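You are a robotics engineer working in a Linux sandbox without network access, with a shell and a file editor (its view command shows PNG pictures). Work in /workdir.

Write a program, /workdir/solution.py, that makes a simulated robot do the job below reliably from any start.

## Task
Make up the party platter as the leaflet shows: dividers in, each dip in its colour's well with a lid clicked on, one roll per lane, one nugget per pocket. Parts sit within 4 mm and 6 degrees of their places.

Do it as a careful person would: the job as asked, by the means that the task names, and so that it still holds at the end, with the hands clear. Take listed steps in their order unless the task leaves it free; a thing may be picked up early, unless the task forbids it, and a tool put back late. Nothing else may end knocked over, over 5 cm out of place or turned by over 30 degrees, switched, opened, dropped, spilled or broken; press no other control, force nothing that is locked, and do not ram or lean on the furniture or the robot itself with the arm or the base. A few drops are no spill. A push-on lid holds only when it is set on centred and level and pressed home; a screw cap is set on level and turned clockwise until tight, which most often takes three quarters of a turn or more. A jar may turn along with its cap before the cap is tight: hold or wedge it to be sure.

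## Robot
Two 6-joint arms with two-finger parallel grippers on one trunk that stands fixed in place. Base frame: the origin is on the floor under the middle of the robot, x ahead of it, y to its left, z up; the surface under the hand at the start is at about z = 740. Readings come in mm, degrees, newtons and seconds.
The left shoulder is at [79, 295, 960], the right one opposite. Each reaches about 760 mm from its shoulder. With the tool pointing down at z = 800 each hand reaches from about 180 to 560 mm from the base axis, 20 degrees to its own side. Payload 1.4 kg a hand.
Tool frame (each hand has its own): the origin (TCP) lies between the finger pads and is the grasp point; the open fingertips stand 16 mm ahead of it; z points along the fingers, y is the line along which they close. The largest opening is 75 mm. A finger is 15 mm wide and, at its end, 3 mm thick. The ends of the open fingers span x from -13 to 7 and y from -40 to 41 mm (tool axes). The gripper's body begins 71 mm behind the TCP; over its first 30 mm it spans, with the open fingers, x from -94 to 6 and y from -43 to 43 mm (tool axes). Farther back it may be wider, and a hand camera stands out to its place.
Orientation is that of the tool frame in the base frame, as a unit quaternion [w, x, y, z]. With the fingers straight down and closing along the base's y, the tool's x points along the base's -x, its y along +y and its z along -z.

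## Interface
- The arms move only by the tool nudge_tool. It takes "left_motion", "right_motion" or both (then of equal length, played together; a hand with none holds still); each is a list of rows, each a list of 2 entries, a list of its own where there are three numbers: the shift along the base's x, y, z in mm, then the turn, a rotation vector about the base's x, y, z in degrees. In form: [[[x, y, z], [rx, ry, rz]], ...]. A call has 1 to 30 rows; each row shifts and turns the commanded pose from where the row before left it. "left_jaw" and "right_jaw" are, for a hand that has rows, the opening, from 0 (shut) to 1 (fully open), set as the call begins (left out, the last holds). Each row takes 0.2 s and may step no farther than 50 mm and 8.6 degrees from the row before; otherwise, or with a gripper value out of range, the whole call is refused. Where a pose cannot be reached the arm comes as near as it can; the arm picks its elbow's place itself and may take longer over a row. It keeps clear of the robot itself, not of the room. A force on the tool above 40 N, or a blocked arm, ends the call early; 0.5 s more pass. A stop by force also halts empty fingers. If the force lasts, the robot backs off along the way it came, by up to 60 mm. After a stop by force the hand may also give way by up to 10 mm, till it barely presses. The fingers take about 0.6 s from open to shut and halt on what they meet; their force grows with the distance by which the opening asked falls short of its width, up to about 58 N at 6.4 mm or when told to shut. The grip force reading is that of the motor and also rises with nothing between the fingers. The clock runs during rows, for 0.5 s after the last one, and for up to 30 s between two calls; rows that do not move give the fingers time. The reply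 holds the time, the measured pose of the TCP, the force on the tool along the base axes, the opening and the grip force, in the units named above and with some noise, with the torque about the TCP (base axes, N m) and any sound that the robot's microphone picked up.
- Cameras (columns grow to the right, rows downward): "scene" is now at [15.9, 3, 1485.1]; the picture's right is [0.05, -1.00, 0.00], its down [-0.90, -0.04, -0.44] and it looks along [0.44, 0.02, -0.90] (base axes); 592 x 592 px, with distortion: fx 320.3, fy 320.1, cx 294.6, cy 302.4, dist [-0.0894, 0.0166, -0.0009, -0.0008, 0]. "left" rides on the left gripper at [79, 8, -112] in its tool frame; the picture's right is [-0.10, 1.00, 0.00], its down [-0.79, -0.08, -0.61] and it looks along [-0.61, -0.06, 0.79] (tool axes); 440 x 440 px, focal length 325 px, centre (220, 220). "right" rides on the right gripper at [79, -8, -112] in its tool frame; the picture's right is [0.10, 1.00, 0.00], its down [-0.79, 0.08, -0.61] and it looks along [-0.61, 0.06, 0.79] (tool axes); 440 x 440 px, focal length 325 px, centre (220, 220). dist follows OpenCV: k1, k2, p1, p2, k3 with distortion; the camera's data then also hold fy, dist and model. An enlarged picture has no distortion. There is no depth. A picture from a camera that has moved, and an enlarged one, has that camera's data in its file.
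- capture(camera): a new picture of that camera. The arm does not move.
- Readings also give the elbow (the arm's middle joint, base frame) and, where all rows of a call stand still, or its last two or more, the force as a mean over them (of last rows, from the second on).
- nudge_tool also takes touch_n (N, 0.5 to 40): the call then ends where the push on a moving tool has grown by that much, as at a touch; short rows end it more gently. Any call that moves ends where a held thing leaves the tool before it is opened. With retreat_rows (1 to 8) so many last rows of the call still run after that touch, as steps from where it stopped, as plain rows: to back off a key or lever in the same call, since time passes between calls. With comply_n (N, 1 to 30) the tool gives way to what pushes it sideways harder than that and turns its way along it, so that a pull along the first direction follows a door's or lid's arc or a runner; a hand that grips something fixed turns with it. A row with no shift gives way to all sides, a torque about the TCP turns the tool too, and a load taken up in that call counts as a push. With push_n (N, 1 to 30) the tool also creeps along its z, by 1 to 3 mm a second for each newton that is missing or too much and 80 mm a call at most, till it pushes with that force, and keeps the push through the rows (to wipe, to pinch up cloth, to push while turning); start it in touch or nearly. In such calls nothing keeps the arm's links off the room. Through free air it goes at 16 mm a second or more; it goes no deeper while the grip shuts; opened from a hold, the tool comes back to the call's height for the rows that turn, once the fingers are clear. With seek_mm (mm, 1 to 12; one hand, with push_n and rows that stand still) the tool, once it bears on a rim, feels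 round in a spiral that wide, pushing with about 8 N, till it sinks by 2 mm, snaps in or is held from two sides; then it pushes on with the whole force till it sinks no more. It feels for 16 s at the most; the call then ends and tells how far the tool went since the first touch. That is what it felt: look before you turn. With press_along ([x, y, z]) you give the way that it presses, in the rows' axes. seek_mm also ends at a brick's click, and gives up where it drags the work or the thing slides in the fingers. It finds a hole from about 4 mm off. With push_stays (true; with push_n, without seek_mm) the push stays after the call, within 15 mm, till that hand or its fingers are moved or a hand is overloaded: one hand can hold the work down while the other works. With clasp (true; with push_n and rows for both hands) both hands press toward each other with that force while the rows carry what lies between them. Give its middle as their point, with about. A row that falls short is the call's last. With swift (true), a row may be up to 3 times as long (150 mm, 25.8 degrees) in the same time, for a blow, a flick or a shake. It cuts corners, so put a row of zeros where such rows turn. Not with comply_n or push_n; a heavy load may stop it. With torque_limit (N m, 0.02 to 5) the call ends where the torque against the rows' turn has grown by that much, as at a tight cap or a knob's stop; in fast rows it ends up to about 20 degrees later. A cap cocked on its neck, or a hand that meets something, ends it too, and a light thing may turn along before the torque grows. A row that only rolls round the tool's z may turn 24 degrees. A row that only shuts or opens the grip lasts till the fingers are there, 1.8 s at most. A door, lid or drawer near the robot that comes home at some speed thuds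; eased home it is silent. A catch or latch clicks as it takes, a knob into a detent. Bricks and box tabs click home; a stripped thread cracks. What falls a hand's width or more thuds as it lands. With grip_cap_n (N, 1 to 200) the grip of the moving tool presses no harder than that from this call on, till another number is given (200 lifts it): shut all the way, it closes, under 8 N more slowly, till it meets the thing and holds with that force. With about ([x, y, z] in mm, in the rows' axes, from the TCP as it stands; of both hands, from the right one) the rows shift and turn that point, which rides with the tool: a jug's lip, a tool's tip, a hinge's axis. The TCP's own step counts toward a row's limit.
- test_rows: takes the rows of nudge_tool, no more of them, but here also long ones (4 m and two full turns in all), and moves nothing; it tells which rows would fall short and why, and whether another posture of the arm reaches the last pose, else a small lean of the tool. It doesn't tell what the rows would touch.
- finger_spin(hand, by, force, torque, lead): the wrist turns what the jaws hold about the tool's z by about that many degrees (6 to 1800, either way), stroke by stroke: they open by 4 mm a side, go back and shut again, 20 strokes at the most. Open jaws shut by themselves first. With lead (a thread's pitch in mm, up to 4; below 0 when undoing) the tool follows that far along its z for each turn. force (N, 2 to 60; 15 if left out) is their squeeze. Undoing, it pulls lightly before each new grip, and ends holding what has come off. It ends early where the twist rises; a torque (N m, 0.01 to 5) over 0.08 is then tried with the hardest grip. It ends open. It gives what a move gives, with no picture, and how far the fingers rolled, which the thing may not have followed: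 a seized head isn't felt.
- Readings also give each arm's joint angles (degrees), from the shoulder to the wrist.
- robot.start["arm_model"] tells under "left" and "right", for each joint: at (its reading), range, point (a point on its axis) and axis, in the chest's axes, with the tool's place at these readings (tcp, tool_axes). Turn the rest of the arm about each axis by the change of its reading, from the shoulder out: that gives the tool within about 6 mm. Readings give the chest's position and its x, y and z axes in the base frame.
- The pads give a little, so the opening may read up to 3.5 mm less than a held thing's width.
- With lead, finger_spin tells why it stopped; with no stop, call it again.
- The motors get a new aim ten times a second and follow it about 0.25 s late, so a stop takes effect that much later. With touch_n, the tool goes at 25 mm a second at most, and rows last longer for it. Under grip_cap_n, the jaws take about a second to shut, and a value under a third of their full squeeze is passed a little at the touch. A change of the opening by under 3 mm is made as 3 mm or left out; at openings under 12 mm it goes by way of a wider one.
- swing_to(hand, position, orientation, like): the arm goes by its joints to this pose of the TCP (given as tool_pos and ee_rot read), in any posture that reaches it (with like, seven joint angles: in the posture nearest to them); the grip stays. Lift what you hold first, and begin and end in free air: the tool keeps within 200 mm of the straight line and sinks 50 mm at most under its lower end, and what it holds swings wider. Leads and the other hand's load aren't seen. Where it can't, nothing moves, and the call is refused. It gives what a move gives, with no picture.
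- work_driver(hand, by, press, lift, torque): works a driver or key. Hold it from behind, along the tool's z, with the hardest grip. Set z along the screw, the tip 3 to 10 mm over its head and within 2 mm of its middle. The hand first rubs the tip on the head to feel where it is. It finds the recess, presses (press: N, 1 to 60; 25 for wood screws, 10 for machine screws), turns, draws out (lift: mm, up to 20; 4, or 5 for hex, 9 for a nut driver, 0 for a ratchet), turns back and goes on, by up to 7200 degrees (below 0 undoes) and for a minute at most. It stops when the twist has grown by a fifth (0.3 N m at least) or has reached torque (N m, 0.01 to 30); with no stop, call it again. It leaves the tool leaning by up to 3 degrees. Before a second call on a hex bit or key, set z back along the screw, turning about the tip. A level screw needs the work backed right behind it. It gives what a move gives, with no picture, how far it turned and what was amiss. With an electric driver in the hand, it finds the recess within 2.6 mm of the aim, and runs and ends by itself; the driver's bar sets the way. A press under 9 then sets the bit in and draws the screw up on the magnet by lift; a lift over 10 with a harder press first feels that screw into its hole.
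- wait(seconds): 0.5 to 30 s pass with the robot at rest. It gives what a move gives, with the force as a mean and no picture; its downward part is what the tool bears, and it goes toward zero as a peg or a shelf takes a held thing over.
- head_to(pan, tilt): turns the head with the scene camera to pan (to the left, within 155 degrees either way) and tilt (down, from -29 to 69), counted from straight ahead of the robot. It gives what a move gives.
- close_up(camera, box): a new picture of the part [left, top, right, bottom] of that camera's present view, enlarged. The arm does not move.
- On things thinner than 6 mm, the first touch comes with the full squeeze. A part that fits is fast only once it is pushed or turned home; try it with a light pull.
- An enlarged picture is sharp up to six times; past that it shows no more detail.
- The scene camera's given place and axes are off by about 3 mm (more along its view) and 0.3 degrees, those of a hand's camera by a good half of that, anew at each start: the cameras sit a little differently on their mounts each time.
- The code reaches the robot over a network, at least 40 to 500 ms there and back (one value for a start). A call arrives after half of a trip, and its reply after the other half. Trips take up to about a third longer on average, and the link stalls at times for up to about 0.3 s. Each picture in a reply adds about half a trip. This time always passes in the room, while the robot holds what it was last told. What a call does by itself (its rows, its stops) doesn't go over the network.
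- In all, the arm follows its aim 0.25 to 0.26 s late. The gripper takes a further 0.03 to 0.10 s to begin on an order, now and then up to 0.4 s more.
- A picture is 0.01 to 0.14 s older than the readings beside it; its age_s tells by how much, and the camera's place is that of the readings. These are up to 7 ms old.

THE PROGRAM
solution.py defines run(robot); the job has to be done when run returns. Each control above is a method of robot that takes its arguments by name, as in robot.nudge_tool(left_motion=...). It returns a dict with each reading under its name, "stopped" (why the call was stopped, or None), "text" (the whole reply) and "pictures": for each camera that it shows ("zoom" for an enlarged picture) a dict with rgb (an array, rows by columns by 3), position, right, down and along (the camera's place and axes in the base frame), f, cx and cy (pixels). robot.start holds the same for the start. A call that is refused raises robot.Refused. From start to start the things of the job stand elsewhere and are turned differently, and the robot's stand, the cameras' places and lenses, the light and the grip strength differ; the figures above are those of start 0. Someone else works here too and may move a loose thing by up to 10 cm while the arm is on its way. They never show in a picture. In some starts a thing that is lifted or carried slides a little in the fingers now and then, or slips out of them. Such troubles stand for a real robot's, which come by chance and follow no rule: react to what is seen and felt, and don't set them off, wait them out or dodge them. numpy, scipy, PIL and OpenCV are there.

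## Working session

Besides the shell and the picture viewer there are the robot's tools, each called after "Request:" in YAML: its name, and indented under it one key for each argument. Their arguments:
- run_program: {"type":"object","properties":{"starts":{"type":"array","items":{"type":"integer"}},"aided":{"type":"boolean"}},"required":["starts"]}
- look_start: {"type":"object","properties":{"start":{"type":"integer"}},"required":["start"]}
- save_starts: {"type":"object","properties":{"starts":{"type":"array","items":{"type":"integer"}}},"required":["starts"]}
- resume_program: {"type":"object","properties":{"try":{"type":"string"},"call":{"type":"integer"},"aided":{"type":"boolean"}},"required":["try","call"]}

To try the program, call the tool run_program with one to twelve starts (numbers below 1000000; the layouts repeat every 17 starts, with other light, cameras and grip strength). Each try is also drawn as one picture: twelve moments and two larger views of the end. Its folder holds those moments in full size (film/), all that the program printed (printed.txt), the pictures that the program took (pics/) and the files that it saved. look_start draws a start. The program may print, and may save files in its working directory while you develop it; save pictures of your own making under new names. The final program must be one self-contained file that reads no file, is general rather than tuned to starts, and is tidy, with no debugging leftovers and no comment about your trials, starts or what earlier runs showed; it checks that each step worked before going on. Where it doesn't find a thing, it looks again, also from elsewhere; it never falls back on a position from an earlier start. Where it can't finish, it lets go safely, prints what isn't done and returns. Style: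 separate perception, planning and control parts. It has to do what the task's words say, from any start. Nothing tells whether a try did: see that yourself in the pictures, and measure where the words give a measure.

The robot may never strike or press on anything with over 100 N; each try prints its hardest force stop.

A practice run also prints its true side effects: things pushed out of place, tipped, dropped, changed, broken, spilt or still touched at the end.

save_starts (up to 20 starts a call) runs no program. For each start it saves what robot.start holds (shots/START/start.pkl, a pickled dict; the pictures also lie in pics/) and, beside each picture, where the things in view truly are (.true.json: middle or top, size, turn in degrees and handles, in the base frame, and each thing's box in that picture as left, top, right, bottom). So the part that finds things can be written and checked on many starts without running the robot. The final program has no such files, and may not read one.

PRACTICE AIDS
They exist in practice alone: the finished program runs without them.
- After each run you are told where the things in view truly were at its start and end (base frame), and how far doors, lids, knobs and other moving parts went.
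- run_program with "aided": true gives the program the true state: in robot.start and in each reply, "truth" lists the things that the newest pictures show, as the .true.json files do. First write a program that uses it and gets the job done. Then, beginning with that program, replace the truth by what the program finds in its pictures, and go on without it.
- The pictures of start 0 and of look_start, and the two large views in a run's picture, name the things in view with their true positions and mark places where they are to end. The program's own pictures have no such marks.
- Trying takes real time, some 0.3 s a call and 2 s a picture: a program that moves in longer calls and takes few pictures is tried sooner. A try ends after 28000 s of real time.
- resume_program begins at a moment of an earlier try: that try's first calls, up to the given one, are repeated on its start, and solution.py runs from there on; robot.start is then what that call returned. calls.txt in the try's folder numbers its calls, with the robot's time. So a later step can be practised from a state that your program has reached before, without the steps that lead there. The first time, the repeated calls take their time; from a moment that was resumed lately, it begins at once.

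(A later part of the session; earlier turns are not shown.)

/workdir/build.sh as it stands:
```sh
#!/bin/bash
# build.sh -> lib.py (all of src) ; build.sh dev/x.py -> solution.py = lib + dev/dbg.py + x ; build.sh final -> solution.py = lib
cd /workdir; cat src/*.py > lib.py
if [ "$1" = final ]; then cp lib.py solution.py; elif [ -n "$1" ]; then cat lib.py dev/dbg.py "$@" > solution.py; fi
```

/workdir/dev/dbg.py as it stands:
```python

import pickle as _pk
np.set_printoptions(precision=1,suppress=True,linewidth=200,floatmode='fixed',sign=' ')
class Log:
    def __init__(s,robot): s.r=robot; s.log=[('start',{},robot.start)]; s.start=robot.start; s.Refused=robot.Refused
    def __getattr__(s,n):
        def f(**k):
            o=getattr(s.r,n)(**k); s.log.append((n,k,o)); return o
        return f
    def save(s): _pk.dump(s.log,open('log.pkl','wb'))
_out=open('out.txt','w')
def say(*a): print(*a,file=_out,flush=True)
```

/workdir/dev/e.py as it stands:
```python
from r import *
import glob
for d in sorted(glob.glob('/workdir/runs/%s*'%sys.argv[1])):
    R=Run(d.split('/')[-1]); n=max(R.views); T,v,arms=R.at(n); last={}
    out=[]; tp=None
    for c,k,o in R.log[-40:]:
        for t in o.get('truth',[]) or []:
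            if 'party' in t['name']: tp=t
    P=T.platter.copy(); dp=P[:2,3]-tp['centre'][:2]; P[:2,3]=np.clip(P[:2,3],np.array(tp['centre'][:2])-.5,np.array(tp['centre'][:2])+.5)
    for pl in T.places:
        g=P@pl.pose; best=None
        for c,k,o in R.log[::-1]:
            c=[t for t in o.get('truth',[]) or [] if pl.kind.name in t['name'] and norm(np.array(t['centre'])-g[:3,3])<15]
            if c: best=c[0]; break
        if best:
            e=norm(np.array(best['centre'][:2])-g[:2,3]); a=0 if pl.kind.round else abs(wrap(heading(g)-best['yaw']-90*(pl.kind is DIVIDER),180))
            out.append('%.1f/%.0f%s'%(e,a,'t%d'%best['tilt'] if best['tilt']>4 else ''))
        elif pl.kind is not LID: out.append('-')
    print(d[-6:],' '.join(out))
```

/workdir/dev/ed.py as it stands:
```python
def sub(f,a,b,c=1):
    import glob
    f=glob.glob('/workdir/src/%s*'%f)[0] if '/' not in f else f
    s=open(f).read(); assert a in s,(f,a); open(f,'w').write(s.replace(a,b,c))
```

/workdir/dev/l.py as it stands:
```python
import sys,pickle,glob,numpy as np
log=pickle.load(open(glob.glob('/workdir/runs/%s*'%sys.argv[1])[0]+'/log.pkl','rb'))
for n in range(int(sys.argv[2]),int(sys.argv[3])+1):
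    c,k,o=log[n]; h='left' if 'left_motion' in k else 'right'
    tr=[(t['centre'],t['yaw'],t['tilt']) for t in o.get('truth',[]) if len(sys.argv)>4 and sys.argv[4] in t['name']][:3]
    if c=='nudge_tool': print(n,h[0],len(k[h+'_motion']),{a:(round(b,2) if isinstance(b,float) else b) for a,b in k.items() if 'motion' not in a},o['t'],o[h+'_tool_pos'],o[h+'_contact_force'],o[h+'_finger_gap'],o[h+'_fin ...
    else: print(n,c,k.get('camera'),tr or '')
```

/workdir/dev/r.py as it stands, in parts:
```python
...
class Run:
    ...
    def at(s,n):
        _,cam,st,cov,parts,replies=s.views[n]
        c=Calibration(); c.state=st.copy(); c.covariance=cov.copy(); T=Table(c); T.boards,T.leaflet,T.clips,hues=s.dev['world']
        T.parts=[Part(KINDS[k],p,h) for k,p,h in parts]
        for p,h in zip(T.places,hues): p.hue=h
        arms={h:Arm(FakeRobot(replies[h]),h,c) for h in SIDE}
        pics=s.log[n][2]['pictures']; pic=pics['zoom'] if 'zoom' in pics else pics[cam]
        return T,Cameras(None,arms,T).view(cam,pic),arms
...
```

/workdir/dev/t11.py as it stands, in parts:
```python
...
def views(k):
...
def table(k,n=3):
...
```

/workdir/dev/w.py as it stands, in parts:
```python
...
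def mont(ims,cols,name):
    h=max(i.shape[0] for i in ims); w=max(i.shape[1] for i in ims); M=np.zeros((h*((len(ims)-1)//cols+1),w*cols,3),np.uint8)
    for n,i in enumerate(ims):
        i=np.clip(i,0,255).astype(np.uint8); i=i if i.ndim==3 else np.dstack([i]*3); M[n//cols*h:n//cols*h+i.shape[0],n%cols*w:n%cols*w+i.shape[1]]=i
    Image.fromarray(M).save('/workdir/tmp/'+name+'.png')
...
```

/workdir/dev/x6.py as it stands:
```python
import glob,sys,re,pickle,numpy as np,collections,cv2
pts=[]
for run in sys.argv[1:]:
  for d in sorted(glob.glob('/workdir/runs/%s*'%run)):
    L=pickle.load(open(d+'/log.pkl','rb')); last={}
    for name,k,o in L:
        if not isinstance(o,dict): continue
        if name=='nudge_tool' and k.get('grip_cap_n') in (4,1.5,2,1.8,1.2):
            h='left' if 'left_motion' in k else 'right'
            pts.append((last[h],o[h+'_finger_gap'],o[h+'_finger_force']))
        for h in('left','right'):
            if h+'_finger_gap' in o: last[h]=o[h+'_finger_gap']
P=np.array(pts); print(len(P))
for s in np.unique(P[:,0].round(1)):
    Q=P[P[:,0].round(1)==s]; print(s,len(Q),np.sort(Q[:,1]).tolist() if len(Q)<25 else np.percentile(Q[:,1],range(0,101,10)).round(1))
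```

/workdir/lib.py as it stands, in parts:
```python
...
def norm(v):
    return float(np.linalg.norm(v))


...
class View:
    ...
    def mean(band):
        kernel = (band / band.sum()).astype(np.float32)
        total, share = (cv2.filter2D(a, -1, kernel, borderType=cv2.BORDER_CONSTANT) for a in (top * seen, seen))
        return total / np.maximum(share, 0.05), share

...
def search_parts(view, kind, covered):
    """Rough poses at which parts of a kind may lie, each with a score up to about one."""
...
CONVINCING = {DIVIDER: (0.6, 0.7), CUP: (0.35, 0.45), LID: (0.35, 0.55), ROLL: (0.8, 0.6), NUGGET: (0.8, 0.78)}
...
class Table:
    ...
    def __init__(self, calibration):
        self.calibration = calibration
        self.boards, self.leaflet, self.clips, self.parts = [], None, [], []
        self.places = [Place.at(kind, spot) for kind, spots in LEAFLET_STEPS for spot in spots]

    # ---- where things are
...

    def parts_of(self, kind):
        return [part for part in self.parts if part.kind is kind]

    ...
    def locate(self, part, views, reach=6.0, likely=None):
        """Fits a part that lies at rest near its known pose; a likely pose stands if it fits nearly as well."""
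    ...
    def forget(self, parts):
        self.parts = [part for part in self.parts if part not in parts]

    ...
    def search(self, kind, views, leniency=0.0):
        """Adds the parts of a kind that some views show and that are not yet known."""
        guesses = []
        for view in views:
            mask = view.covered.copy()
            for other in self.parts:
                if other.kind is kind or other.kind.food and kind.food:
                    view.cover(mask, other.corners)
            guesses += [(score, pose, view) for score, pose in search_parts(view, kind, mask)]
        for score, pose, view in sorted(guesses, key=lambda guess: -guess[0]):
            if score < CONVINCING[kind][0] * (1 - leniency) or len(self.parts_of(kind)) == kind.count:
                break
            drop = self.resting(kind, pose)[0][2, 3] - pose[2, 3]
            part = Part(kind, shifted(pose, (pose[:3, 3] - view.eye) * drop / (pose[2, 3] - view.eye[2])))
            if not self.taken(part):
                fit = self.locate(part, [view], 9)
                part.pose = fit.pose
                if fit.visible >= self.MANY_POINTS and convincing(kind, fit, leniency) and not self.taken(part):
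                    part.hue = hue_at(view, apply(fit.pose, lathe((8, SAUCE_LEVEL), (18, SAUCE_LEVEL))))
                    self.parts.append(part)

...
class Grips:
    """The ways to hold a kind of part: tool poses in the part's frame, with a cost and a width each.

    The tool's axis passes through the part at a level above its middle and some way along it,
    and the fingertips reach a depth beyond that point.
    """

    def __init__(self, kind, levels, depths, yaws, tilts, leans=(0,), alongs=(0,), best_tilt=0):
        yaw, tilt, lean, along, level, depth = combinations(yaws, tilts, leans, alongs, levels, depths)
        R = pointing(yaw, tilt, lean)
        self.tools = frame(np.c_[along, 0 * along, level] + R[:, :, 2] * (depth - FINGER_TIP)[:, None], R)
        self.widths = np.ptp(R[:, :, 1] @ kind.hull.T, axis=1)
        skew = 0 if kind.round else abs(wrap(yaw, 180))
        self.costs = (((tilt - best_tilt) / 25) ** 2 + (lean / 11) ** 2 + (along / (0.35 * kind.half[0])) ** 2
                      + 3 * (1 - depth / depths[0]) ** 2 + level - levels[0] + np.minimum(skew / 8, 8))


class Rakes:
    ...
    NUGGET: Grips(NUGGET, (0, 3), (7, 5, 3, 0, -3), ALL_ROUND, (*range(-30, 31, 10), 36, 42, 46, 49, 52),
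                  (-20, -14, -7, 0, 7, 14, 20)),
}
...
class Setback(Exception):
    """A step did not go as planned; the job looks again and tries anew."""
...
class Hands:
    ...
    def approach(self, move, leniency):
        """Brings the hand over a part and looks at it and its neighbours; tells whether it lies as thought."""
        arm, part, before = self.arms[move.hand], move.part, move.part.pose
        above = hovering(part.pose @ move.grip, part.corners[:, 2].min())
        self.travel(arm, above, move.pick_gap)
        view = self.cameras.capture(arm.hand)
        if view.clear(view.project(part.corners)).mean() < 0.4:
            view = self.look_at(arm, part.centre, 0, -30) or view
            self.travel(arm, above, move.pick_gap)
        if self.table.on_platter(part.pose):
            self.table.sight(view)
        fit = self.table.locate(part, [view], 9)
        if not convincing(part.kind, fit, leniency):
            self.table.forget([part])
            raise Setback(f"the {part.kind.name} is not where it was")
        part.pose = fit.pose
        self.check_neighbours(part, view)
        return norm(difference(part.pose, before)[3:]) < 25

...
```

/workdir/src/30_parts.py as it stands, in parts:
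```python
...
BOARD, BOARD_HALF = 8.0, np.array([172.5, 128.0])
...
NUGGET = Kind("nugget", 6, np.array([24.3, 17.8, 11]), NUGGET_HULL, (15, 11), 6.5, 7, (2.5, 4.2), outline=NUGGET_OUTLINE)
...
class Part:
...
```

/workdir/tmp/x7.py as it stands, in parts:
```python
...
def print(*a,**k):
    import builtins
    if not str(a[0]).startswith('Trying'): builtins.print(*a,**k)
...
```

```bash
cd /workdir; sed -n '/^#122/,/^#387/p' runs/033_start24/out.txt | cut -c1-150 | grep -v "^  shut" | head -70; sed -i 's/in (4,1.5,2,1.8,1.2)/in (4,1.6)/' dev/x6.py; python3 dev/x6.py 033
```

```text
#122 look right [ 420.0 -450.7  755.0] True
SLANTS [(array([ 412.0,  207.0,  765.0]), 64), (array([ 293.0,  208.0,  759.0]), 0), (array([ 525.0,  206.0,  759.0]), 0), (array([ 599.0,  229.0,  75
#122 t323 MOVE r nugget(293,208)->(539,-191) c3.4 y180 t30 l0 a0 g35/50/44
  seen #125 [ 0.1 -0.4 -0.1 -0.4  0.1 -0.3] (68, 68) ERR [ 1.4 -1.1 -0.1] yaw 1 tilt 0
  down #133 8 miss [-0.1 -0.6  0.1 -0.1  0.1 -0.1] 
  held #137 [ 2.4  1.2  0.6 -3.4  5.4 -2.2] ('nugget', 40, 43) platter (85, 89) ERR [-2.4 -0.1 -0.1] yaw 3 tilt 0
  down #144 7 miss [-0.9 -0.3 -0.9  0.2  0.2  0.0] 
  tips up #146 [-0.1  0.4  1.0]
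  put #149 (66, 67) [ 3.6 -0.6  0.1] [ 3.7  4.5] ERR [ 1.3 -1.1  0.1] yaw -1 tilt 0
#149 t382 MOVE r nugget(541,-193)->(537,-192) c3.9 y180 t10 l0 a0 g35/44/44
  seen #151 [-0.2  0.1 -0.0 -1.1  0.3 -0.8] (71, 71) ERR [ 1.1 -1.0  0.0] yaw -2 tilt 0
  down #158 7 miss [ 1.8 -0.2 -0.7  0.1 -0.2  0.1] 
  held #162 [-0.2 -2.1  0.3 -2.3  4.5  0.6] ('nugget', 45, 48) platter (97, 97) ERR [ 0.6 -0.9  0.1] yaw -1 tilt 1
  down #169 7 miss [-1.0 -0.6  0.5 -0.1  0.4 -0.1] 
  put #172 (70, 70) [ 0.1  1.3  0.1] [ 1.3  0.6] ERR [ 1.7 -0.8  0.1] yaw -1 tilt 0
#172 t319 MOVE l nugget(525,206)->(325,225)* c6.3 y180 t0 l0 a0 g35/50/44
  seen #175 [ -2.9  -2.1  -0.0   0.4   0.1 176.9] (68, 71) ERR [-1.8 -2.7 -0.1] yaw 2 tilt 0
#175 t443 MOVE l nugget(522,204)->(325,225)* c6.3 y0 t0 l0 a0 g35/50/44
  seen #177 [-0.2 -0.1  0.0 -0.2  0.0  0.0] (70, 71) ERR [-2.0 -2.8 -0.0] yaw 2 tilt 0
  down #186 9 miss [-0.3 -0.6 -2.8  0.1  0.1 -0.1] 
  held #191 [-0.3  0.6 -0.1  0.8  2.6  1.7] ('nugget', 26, 33) platter (99, 100) ERR [-1.9 -3.2 -1.1] yaw -2 tilt 1
  down #197 6 miss [ 1.1 -1.9 14.6 -1.2  0.5 -0.1] JAM
  held #200 [-0.8  0.4  0.1  0.5 -1.9 -2.0] ('nugget', 25, 31) platter (99, 100) ERR [-2.7 -1.5 -0.9] yaw 1 tilt 4
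  down #209 9 miss [ 1.2  0.1  0.0 -0.1 -0.3 -0.0] 
  tips up #210 [-0.6 -0.5  2.4]
  put #213 (69, 70) [ 1.2 -1.9 -0.1]  ERR [-2.8 -3.9 -0.1] yaw 1 tilt 0
#213 t437 MOVE r nugget(326,223)->(460,-190) c4.2 y0 t30 l0 a0 g35/50/44
  seen #217 [ 2.7  0.9 -0.0 -0.2 -0.5  1.4] (62, 66) ERR [-0.1 -3.0 -0.1] yaw 3 tilt 0
  down #225 8 miss [ 0.4  1.0  1.4  0.2 -0.1  0.1] 
  held #229 [ 0.0 -0.2 -0.0  0.1  1.1  2.3] ('nugget', 24, 30) platter (170, 171) ERR [-1.9 -1.3  1.3] yaw -0 tilt 1
  down #236 7 miss [ 1.3  0.5  0.3  0.1 -0.2  0.3] 
  put #239 (66, 67) [ 5.3  2.0  0.1] [ 5.7  2.7] ERR [ 1.7 -0.4  0.1] yaw -2 tilt 0
#239 t582 MOVE r nugget(465,-188)->(460,-190) c1.7 y0 t0 l0 a0 g35/44/44
  seen #241 [-0.3  0.1 -0.0  0.5  3.1  2.8] (63, 70) ERR [ 1.5 -0.3  0.0] yaw 1 tilt 0
  down #249 8 miss [ 0.2 -0.4  0.4 -0.0  0.0 -0.1] 
  held #253 [ 1.4  0.0  0.8  0.1  3.9 -3.1] ('nugget', 30, 34) platter (180, 184) ERR [-0.1 -0.6 -0.3] yaw 4 tilt 1
  down #260 7 miss [ 0.2 -0.3  0.4 -0.0 -0.1  0.0] 
  put #263 (65, 70) [ 3.4 -1.1  0.0] [ 3.6  4.3] ERR [ 0.9 -0.0  0.0] yaw -1 tilt 0
#263 t627 MOVE r nugget(463,-191)->(460,-189) c1.7 y0 t0 l0 a0 g35/44/44
  seen #265 [ 0.1 -0.2 -0.0 -0.0  0.1 -0.8] (61, 71) ERR [ 1.0 -0.3  0.0] yaw -1 tilt 0
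  down #273 8 miss [-0.4  0.1  0.5  0.1  0.2 -0.0] 
  held #277 [ 1.0 -1.2  0.3 -0.1  3.1 -2.2] ('nugget', 30, 34) platter (177, 181) ERR [ 0.3 -0.4 -0.3] yaw 1 tilt 1
  down #284 7 miss [-0.2 -0.5  0.3 -0.1  0.1 -0.1] 
  put #287 (65, 70) [ 1.8  1.1  0.0] [ 2.1  1.7] ERR [ 1.2  0.1  0.0] yaw -0 tilt 0
#287 t529 MOVE l nugget(598,229)->(382,-187) c5.9 y0 t30 l-7 a0 g35/50/40
  seen #290 [-3.1  1.2 -0.0 -0.1 -0.6 -0.3] (62, 66) ERR [-2.4  0.5 -0.1] yaw 0 tilt 0
  down #297 7 miss [ 0.6  0.4  0.7 -0.2 -0.0 -0.1] 
  held #301 [-1.7  1.4 -0.9 -0.8 -1.8 -1.4] ('nugget', 22, 24) platter (202, 211) ERR [-0.4  1.0  0.9] yaw 2 tilt 1
  down #310 9 miss [-0.1 -0.1  0.2 -0.3 -0.1 -0.0] 
  put #313 (62, 66) [ 2.2 -1.6  0.1] [ 2.7  2.5] ERR [ 1.6 -0.4  0.1] yaw 1 tilt 0
#313 t679 MOVE r nugget(384,-189)->(382,-187) c1.7 y0 t0 l0 a0 g35/44/44
  seen #317 [-0.7  0.2 -0.1  1.1  2.9 -0.9] (68, 71) ERR [ 0.9 -0.2  0.0] yaw -0 tilt 0
  down #325 8 miss [ 1.2  0.3  1.1  0.1 -0.3  0.1] 
  held #329 [ 1.8 -0.4  0.2  0.7  3.6 -3.6] ('nugget', 35, 37) platter (195, 197) ERR [ 0.1  0.2  0.2] yaw 3 tilt 1
  down #336 7 miss [ 0.4  0.6  0.6 -0.1  0.1  0.1] 
  put #339 (65, 70) [ 2.7  1.0  0.0] [ 2.8  2.2] ERR [ 0.7  0.5  0.0] yaw 1 tilt 0
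#339 t785 MOVE r nugget(384,-186)->(382,-187) c1.7 y0 t0 l0 a0 g35/44/44
  seen #341 [ 0.1 -0.1 -0.0  0.4 -0.3 -0.1] (66, 71) ERR [ 0.8  0.4  0.0] yaw 1 tilt 0
  down #349 8 miss [-0.2  0.3  0.5 -0.1  0.1 -0.1] 
  held #353 [ 1.7 -0.8  0.3 -1.9 -0.0 -0.3] ('nugget', 30, 36) platter (190, 193) ERR [-0.5 -0.5 -0.0] yaw 1 tilt 1
  down #360 7 miss [ 0.6  0.5  0.1  0.0 -0.1  0.0] 
  put #363 (63, 71) [ 2.5  1.6  0.0] [ 3.0  0.4] ERR [ 1.3  0.1  0.0] yaw 0 tilt 0
#363 t827 MOVE r nugget(384,-185)->(381,-187) c1.7 y0 t0 l0 a0 g35/44/44
  seen #365 [-0.1 -0.1 -0.0  0.1  0.1  0.0] (67, 71) ERR [ 1.1 -0.0  0.0] yaw 0 tilt 0
  down #373 8 miss [ 0.4  0.5  0.1  0.0 -0.3  0.1] 
  held #377 [ 2.2  0.3  0.5  0.7  2.8 -1.6] ('nugget', 31, 36) platter (192, 193) ERR [-0.7  0.3  0.5] yaw 1 tilt 0
  down #384 7 miss [-0.1 -0.1  0.1 -0.1  0.1  0.1] 
  put #387 (66, 70) [ 2.3 -0.4  0.0] [ 2.3  2.2] ERR [ 1.0 -0.1  0.0] yaw -0 tilt 0
#387 t869 MOVE r nugget(205,-391)->(539,-133) c9.8 y-90 t-10 l0 a0 g48/63/57
#1224 t3052 MOVE l roll(480,49)->(479,53) c2.3 y180 t10 l0 a2 g28/38/37
49
34.5 1 [24.3]
34.8 1 [26.2]
35.0 3 [24.5, 26.2, 26.2]
35.4 1 [26.5]
37.6 1 [25.0]
38.0 1 [24.5]
38.1 1 [24.7]
38.2 1 [25.5]
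38.4 1 [26.1]
38.5 1 [26.6]
43.3 1 [24.3]
43.5 6 [24.3, 24.3, 24.3, 25.9, 26.0, 26.0]
43.6 1 [24.3]
43.7 4 [24.3, 24.5, 26.0, 26.2]
43.8 2 [24.6, 26.2]
43.9 2 [24.6, 25.9]
44.0 4 [24.5, 26.2, 26.4, 26.4]
44.1 2 [24.7, 26.4]
44.2 6 [24.6, 24.8, 25.0, 25.6, 25.9, 26.6]
44.4 5 [25.9, 26.4, 26.4, 26.5, 26.7]
44.5 4 [25.0, 25.1, 26.0, 27.0]
```

```bash
cd /workdir/dev; cat > e4.py <<'E'
from r import *
R=Run('033_start24'); ims=[]
print([(n,R.views[n][1]) for n in sorted(R.views) if 388<n<416])
for n in sorted(R.views):
    if not 390<n<413: continue
    T,v,arms=R.at(n)
    mask=v.covered.copy()
    g=search_parts(v,NUGGET,mask); out=[]
    for score,pose in g:
        if score<.45: continue
        p=Part(NUGGET,pose); T.parts=[q for q in T.parts if q.kind is not NUGGET]; f=T.locate(p,[v],9)
        out.append('%.2f (%d,%d) %d/%d'%(score,*f.pose[:2,3],f.matched,f.visible))
    print(n,v.camera,out)
    ims.append(cv2.resize(v.rgb.astype(np.uint8),(400,400))); cv2.putText(ims[-1],'%d %s'%(n,v.camera),(5,20),0,.6,(255,255,0),2)
mont(ims,4,'a')
E
python3 e4.py
```

```text
[(389, 'right'), (391, 'scene'), (392, 'scene'), (393, 'scene'), (395, 'left'), (397, 'left'), (399, 'left'), (401, 'left'), (403, 'left'), (406, 'right'), (409, 'left'), (412, 'right'), (415, 'right')]
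391 scene ['0.99 (537,-190) 69/69', '0.99 (383,-188) 66/70', '0.98 (461,-188) 64/69']
392 scene ['0.88 (375,205) 60/72', '0.81 (295,315) 18/28', '0.81 (412,312) 17/29', '0.81 (351,318) 17/30', '0.81 (412,365) 16/38', '0.80 (468,319) 17/29', '0.80 (472,370) 15/35', '0.80 (354,370) 9/25', '0.80 (439,195) 65/72', '0.79 (293,366) 7/29', '0.79 (543,354) 20/31', '0.79 (645,311) 17/20']
393 scene ['0.99 (383,-188) 64/69', '0.99 (461,-188) 65/68', '0.94 (537,-190) 49/50', '0.85 (204,-389) 40/56', '0.71 (205,-440) 38/64', '0.69 (205,-326) 31/67', '0.48 (201,-146) 21/46', '0.46 (214,-289) 24/66', '0.46 (201,-228) 31/62', '0.46 (602,-378) 0/27']
395 left ['0.84 (294,357) 13/24', '0.66 (284,316) 25/25', '0.58 (350,316) 15/15', '0.49 (352,367) 14/14', '0.48 (195,299) 23/65', '0.47 (201,392) 32/67']
397 left ['0.47 (202,164) 22/57']
399 left ['0.76 (602,349) 20/25', '0.76 (544,350) 5/16', '0.75 (532,400) 5/5', '0.70 (642,322) 0/20']
401 left ['0.68 (542,338) 0/39', '0.67 (605,343) 0/17', '0.62 (642,316) 0/23']
403 left ['0.90 (373,208) 62/63', '0.84 (411,362) 7/24', '0.81 (348,371) 13/15', '0.81 (470,370) 3/18', '0.77 (601,346) 9/9', '0.73 (465,322) 17/20', '0.72 (437,197) 54/71', '0.72 (347,323) 21/21', '0.69 (640,322) 0/17', '0.69 (532,401) 6/7', '0.68 (541,348) 11/16', '0.67 (411,313) 9/24']
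406 right ['0.97 (384,-187) 72/74', '0.78 (459,-186) 38/40', '0.61 (602,-382) 1/10']
409 left ['0.90 (373,205) 71/72', '0.81 (471,368) 7/23', '0.80 (348,315) 9/9', '0.79 (411,312) 15/31', '0.77 (437,194) 59/71', '0.75 (412,365) 7/24', '0.72 (350,354) 2/21', '0.55 (414,208) 47/68', '0.51 (466,329) 5/8', '0.45 (543,405) 3/3']
412 right ['0.69 (604,-381) 3/14']
```

View /workdir/tmp/a.png

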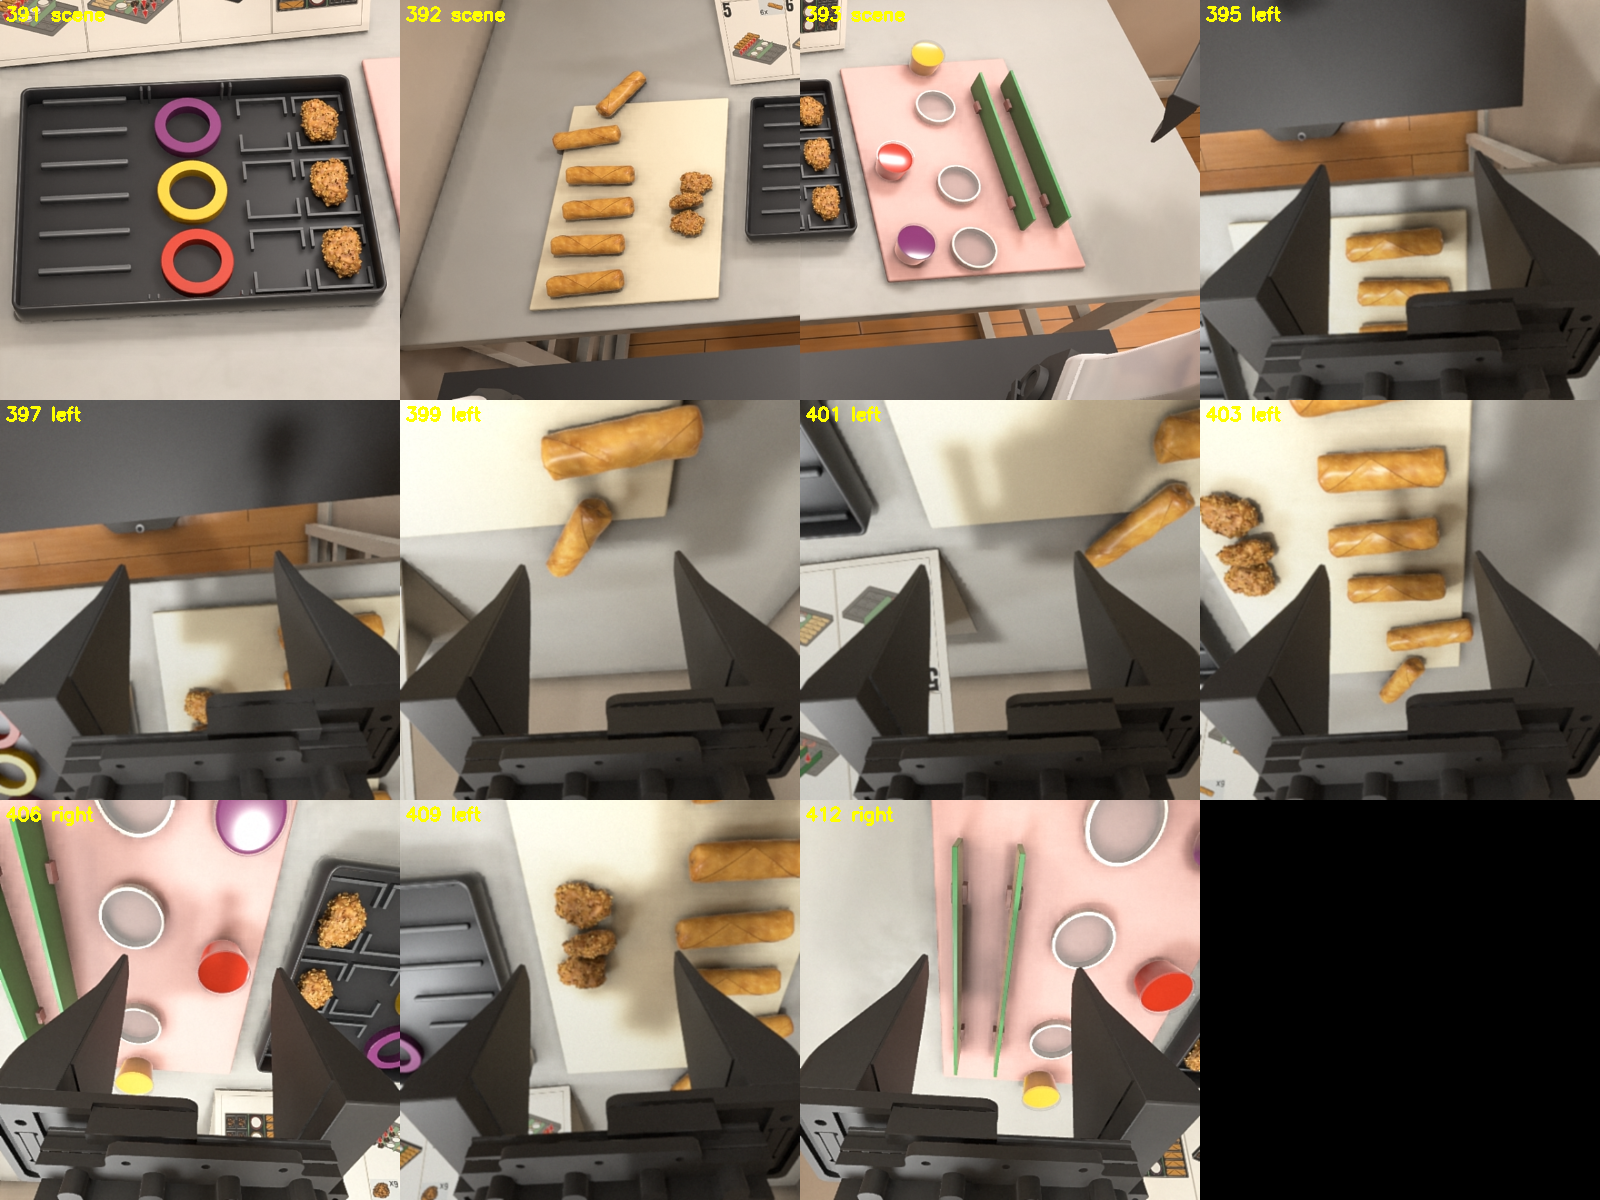

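```bash
cd /workdir; cat > tmp/p.py <<'E'
import sys; sys.path[:0]=['dev']
from ed import *
sub('60','''        self.boards, self.leaflet, self.clips, self.parts = [], None, [], []
''','''        self.boards, self.leaflet, self.clips, self.parts = [], None, [], []
        self.false_leads = []      # where a part seemed to be, but a closer look did not find it
''')
sub('60','''    def parts_of(self, kind):''','''    def on_table(self, pose):
        """The table's near edge runs just short of the boards."""
        return pose[0, 3] > min(board[0, 3] for board in self.boards) - BOARD_HALF[0] - 25

    def parts_of(self, kind):''')
sub('60','''            guesses += [(score, pose, view) for score, pose in search_parts(view, kind, mask)]
        for score, pose, view in sorted(guesses, key=lambda guess: -guess[0]):
            if score < CONVINCING[kind][0] * (1 - leniency) or len(self.parts_of(kind)) == kind.count:
                break
''','''            guesses += [(score - 0.15 * sum(norm(lead - pose[:3, 3]) < 25 for lead in self.false_leads), pose, view)
                        for score, pose in search_parts(view, kind, mask)
                        if score > CONVINCING[kind][0] * (1 - leniency) and self.on_table(pose)]
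        for _, pose, view in sorted(guesses, key=lambda guess: -guess[0]):
            if len(self.parts_of(kind)) == kind.count:
                break
''')
sub('85','''            self.table.forget([part])
            raise Setback(f"the {part.kind.name} is not where it was")''','''            self.table.forget([part])
            self.table.false_leads.append(part.centre)
            raise Setback(f"the {part.kind.name} is not where it was")''')
E
python3 tmp/p.py; ./build.sh; for s in 39 36 51 35; do echo == $s; grep -h "SETBACK\|STOOD\|setback\|gone\|g0/0/0\|JAM" runs/033_start$s/out.txt | cut -c1-150 | head -20; done; grep -h -A4 "MOVE . roll" runs/033_*/out.txt | grep "held" | cut -c1-100 | awk '{gsub(/[\[\]]/," "); print $3,$4,$5,$6,$7,$8}' | python3 -c "
import sys,numpy as np
a=np.array([l.split() for l in sys.stdin],float); print(len(a),a.mean(0).round(2),a.std(0).round(2),abs(a).max(0))"; cd dev; python3 e.py 033
```

```text
== 39
STOOD 0.4196917676812232
STOOD 1.0152192723033848
#446 SETBACK the left arm was stopped: stopped in row 7 (left hand): the held thing left the tool; the commanded pose is now the measured one (119, 12
== 36
setback the nugget is not where it was put
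  gone #60 [('nugget', array([ 375.4,  276.7,  764.3]))]
setback the fingers missed the nugget
  gone #75 [('nugget', array([ 375.4,  276.7,  764.3]))]
#168 SETBACK the left arm was stopped: stopped in row 4 (left hand): the held thing left the tool; the commanded pose is now the measured one (64, 71)
== 51
STOOD 69.983004000352
setback the nugget is not where it was put
  down #100 11 miss [ 2.2  1.4 10.6  1.0 -0.7 -0.3] JAM
setback the fingers do not get down beside the nugget
#522 t1287 MOVE l roll(176,400)->(236,402)* c7.4 y180 t0 l-46 a0 g0/0/0
#524 t1294 MOVE l roll(176,403)->(236,405)* c8.9 y180 t0 l-51 a0 g0/0/0
#537 SETBACK the left arm was stopped: out of reach (119, 124)
  gone #541 [('roll', array([ 232.6,  405.1,  759.0]))]
#543 t1347 MOVE l roll(181,401)->(241,397)* c7.2 y0 t0 l46 a0 g0/0/0
#545 t1355 MOVE l roll(180,402)->(240,399)* c7.8 y180 t0 l-46 a0 g0/0/0
  gone #564 [('roll', array([ 236.9,  399.3,  758.4]))]
== 35
STOOD 0.4235643077624032
setback the nugget is not where it was put
setback the nugget is not where it was put
  gone #112 [('nugget', array([ 400.6,  241.7,  766.1])), ('nugget', array([ 581.3,  372.0,  765.5]))]
#320 t673 MOVE l nugget(750,223)->(693,240)* c5.9 y15 t15 l-56 a0 g0/0/0
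  gone #342 [('nugget', array([ 697.2,  239.6,  750.9]))]
#342 t793 MOVE l nugget(732,230)->(676,253)* c1.6 y-165 t0 l56 a0 g0/0/0
  gone #363 [('nugget', array([ 680.5,  252.2,  750.9]))]
#363 t855 MOVE l nugget(697,239)->(641,260)* c0.6 y-165 t0 l46 a0 g0/0/0
#396 SETBACK the fingers missed the nugget (60, 68)
  gone #402 [('nugget', array([ 656.3,  253.0,  750.9]))]
tart24 - - - - - 1.3/1 2.1/1 1.6/0 0.9/0 1.1/2 1.6/1 0.9/1 1.9/2 2.2/2 - - -
tart35 - - - - - 1.4/0 0.7/0 0.5/1 0.9/0 2.3/1 1.8/0 1.5/3 0.8/0 1.6/0 1.5/2 1.5/1 1.6/2
tart36 - - - - - 1.5/1 1.0/0 2.1/1 1.2/0 0.7/1 0.3/0 1.2/2 1.4/1 0.3/1 1.0/0 0.5/3 1.0/1
tart39 - - - - - 0.8/1 1.1/0 1.0/0 1.0/0 2.0/1 2.2/0 1.9/3 1.9/2 1.6/2 1.1/2 1.0/0 3.1/2
tart44 - - - - - 1.0/1 2.3/0 0.6/0 0.5/0 1.7/0 0.5/1 2.2/1 2.1/2 1.6/0 2.5/3 0.7/3 2.1/1
tart51 - - - - - 1.2/0 0.6/0 2.3/1 1.3/0 2.4/1 1.9/1 1.6/0 0.7/0 1.6/3 1.6/1 0.7/1 0.7/2Traceback (most recent call last):
  File "<string>", line 3, in <module>
    a=np.array([l.split() for l in sys.stdin],float); print(len(a),a.mean(0).round(2),a.std(0).round(2),abs(a).max(0))
ValueError: could not convert string to float: 'the'
```

```bash
cd /workdir; grep -B6 -A8 "^#446" runs/033_start39/out.txt | cut -c1-170; python3 dev/l.py 033_start39 442 448 | cut -c1-200; echo; grep -B6 -A8 "^#168" runs/033_start36/out.txt | cut -c1-170; python3 dev/l.py 033_start36 164 170 | cut -c1-200;  grep -h -A4 "MOVE . roll" runs/033_*/out.txt | grep "^  held" | cut -c1-100 | awk '{gsub(/[\[\]]/," "); print $3,$4,$5,$6,$7,$8}' | python3 -c "
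import sys,numpy as np
a=np.array([l.split() for l in sys.stdin],float); print(len(a),a.mean(0).round(2),a.std(0).round(2),abs(a).max(0))"
```

```text
  down #429 7 miss [ 1.0 -1.3  1.3 -0.2 -0.3  0.0] 
  put #432 (120, 123) [ 1.0 -2.8  0.0] [ 3.0  0.1] ERR [-2.3 -0.5 -0.5] yaw -0 tilt 2
#432 t1038 MOVE l roll(279,151)->(278,154) c2.4 y180 t0 l0 a-14 g28/38/37
  seen #434 [-0.2  0.9  0.1 -2.4 -0.2  0.2] (119, 128) ERR [-2.6  0.3 -0.4] yaw -0 tilt 2
  down #444 8 miss [-1.3  0.7  0.1  0.2  0.2  0.2] 
  shut 25.5 1.4
#446 SETBACK the left arm was stopped: stopped in row 7 (left hand): the held thing left the tool; the commanded pose is now the measured one (119, 128)
  held #448 [-0.3 -0.4 -0.1  0.0  0.0  0.0] ('roll', 12, 70) platter (200, 205) 
#453 survey [2, 3, 3, 6, 6]
#453 t1081 MOVE l roll(277,149)->(278,154) c1.9 y180 t0 l0 a0 g28/38/37
  seen #455 [-1.0 -0.3  0.1 -2.2  0.1  0.3] (123, 124) ERR [-2.6  0.5 -0.4] yaw -0 tilt 2
  down #463 8 miss [-0.7  0.7 -1.1  0.2  0.1  0.1] 
  shut 24.5 3.4
  held #467 [-0.8 -0.2 -0.4 -0.0 -0.1 -0.1] ('roll', 53, 54) platter (145, 150) ERR [-1.8 -0.3  0.5] yaw 1 tilt 2
  down #474 7 miss [-0.2  1.3  0.5  0.4  0.1  0.0] 
442 l 4 {} 1059.1 [280.8, 140.0, 782.3] [-0.2, -0.9, -0.1] 38.2 0.1   
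443 l 4 {} 1060.8 [281.0, 139.9, 777.6] [-0.2, 0.4, 1.0] 38.2 0.1   
444 l 4 {} 1062.4 [280.2, 139.9, 774.0] [-1.9, 1.7, 0.6] 38.2 0.1   
445 l 9 {'grip_cap_n': 1.6, 'left_jaw': 0.0} 1065.9 [281.1, 139.0, 773.8] [-0.5, 0.1, 1.7] 25.5 1.4   
446 l 13 {} 1069.2 [280.9, 139.4, 805.2] [0.7, -0.7, -0.4] 0.0 4.5  stopped in row 7 (left hand): the held thing left the tool; the comman 
447 l 10 {} 1072.0 [280.9, 139.4, 805.2] [0.5, 0.3, 0.1] 0.0 4.0   
448 capture left 

#155 t386 MOVE l nugget(201,268)->(430,-43) c6.9 y30 t-20 l0 a0 g40/55/49
  seen #157 [-3.3  2.5 -0.0 -0.0 -0.1  1.0] (68, 72) ERR [-1.3  0.6 -0.0] yaw 2 tilt 0
#157 t395 MOVE l nugget(198,270)->(430,-43) c8.4 y0 t0 l-20 a0 g34/49/39
  seen #159 [ 0.4 -1.1 -0.0  0.1  0.2 -2.1] (64, 71) ERR [-1.0 -0.4 -0.0] yaw 0 tilt 0
  down #166 7 miss [ 0.4 -0.1  0.2  0.1  0.0 -0.1] 
  shut 28.5 4.4
#168 SETBACK the left arm was stopped: stopped in row 4 (left hand): the held thing left the tool; the commanded pose is now the measured one (64, 71)
  held #170 [ 5.7 -2.7  4.7 -4.1  0.2  3.4] ('nugget', 46, 57) platter (112, 131) ERR [ 1.3  4.8  8.5] yaw 0 tilt 0
#176 survey [2, 3, 3, 6, 6]
#176 t435 MOVE l nugget(315,273)->(430,-43) c6.9 y0 t10 l-14 a0 g34/39/39
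  seen #178 [-0.7  1.0  0.4  0.4  0.3 -1.9] (60, 64) ERR [-0.7 -0.6 -0.0] yaw 1 tilt 0
  down #185 7 miss [-0.4 -0.8  0.1  0.0  0.2  0.0] 
  shut 33.9 5.1
  held #190 [-0.3  1.6  0.1  0.7  0.6 -1.8] ('nugget', 41, 47) platter (128, 136) ERR [ 2.4  0.1  0.1] yaw 2 tilt 0
  down #199 9 miss [-0.0  0.2  0.1 -0.1 -0.2 -0.1] 
164 l 7 {} 412.6 [205.7, 270.3, 783.3] [-0.3, 0.2, 0.5] 49.0 0.0   
165 l 4 {} 414.1 [205.0, 270.3, 780.8] [-0.4, -0.1, -0.1] 49.0 0.0   
166 l 4 {} 415.6 [203.2, 269.7, 777.1] [0.6, 0.3, 1.3] 49.0 0.1   
167 l 9 {'grip_cap_n': 6.5, 'left_jaw': 0.0} 419.3 [203.0, 269.6, 778.6] [0.0, -0.1, 2.0] 28.5 4.4   
168 l 13 {} 421.6 [209.1, 268.3, 790.5] [0.0, 0.4, 0.4] 0.0 0.0  stopped in row 4 (left hand): the held thing left the tool; the comman 
169 l 10 {} 424.3 [209.2, 268.8, 790.5] [0.1, 0.5, 0.2] 0.0 0.1   
170 capture left 
48 [-0.27  0.24 -0.08 -0.06 -0.12 -0.26] [1.18 0.69 0.53 0.17 0.47 0.47] [3.  2.  1.3 0.5 1.4 1.4]
```

```bash
cd /workdir; cat > dev/slips2.py <<'E'
import glob,sys,re,collections
C=collections.defaultdict(lambda:[0,0])
for d in sorted(glob.glob('/workdir/runs/02[0-8]*')+glob.glob('/workdir/runs/03[3-9]*')+glob.glob('/workdir/runs/04*')):
    m=None
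    try: f=open(d+'/out.txt')
    except: continue
    for l in f:
        if 'MOVE' in l: m=re.search(r'MOVE (\w) (\w+).* y(\S+) t(\S+) l(\S+) a(\S+) g(\d+)/(\d+)/(\d+)',l); new=1
        if not m or m[2]!='nugget' or m[7]=='0': continue
        key=('lean',abs(int(m[5])),'skew',abs((int(m[3])+90)%180-90)//30*30,'tilt>40' if int(m[4])>40 else '')
        if new and (l.startswith('  down') and 'JAM' not in l): C[key][0]+=1; new=0
        if 'SETBACK' in l and ('left the tool' in l or 'slipped' in l or 'missed' in l): C[key][1]+=1
for k in sorted(C): print(k,C[k])
E
python3 dev/slips2.py
```

```text
('lean', 0, 'skew', 0, '') [344, 1]
('lean', 0, 'skew', 0, 'tilt>40') [22, 0]
('lean', 0, 'skew', 30, '') [7, 0]
('lean', 0, 'skew', 30, 'tilt>40') [2, 1]
('lean', 0, 'skew', 60, '') [6, 2]
('lean', 0, 'skew', 60, 'tilt>40') [5, 1]
('lean', 0, 'skew', 90, '') [7, 0]
('lean', 0, 'skew', 90, 'tilt>40') [3, 0]
('lean', 7, 'skew', 0, '') [10, 0]
('lean', 7, 'skew', 0, 'tilt>40') [5, 0]
('lean', 7, 'skew', 30, '') [1, 0]
('lean', 7, 'skew', 30, 'tilt>40') [1, 0]
('lean', 7, 'skew', 60, '') [3, 0]
('lean', 7, 'skew', 60, 'tilt>40') [2, 0]
('lean', 14, 'skew', 0, '') [8, 2]
('lean', 14, 'skew', 30, 'tilt>40') [1, 1]
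('lean', 14, 'skew', 90, '') [3, 3]
('lean', 20, 'skew', 0, '') [4, 3]
('lean', 20, 'skew', 30, 'tilt>40') [2, 2]
```

```bash
cd /workdir; cat > tmp/p.py <<'E'
import sys; sys.path[:0]=['dev']
from ed import *
sub('75','''    and the fingertips reach a depth beyond that point.
''','''    and the fingertips reach a depth beyond that point. Fingers that lean by more than is safe tend to slip off.
''')
sub('75','alongs=(0,), best_tilt=0):','alongs=(0,), best_tilt=0, safe_lean=90):')
sub('75','''                      + 3 * (1 - depth / depths[0]) ** 2 + level - levels[0] + np.minimum(skew / 8, 8))
''','''                      + 3 * (1 - depth / depths[0]) ** 2 + level - levels[0]
                      + np.interp(skew, (0, 65, 90), (0, 9, 8)) + 10 * (abs(lean) > safe_lean))
''')
sub('75','(-20, -14, -7, 0, 7, 14, 20)),','(-20, -14, -7, 0, 7, 14, 20), safe_lean=10),')
E
python3 tmp/p.py; ./build.sh dev/trace.py; python3 -c "import solution"
```

```text
(no output)
```

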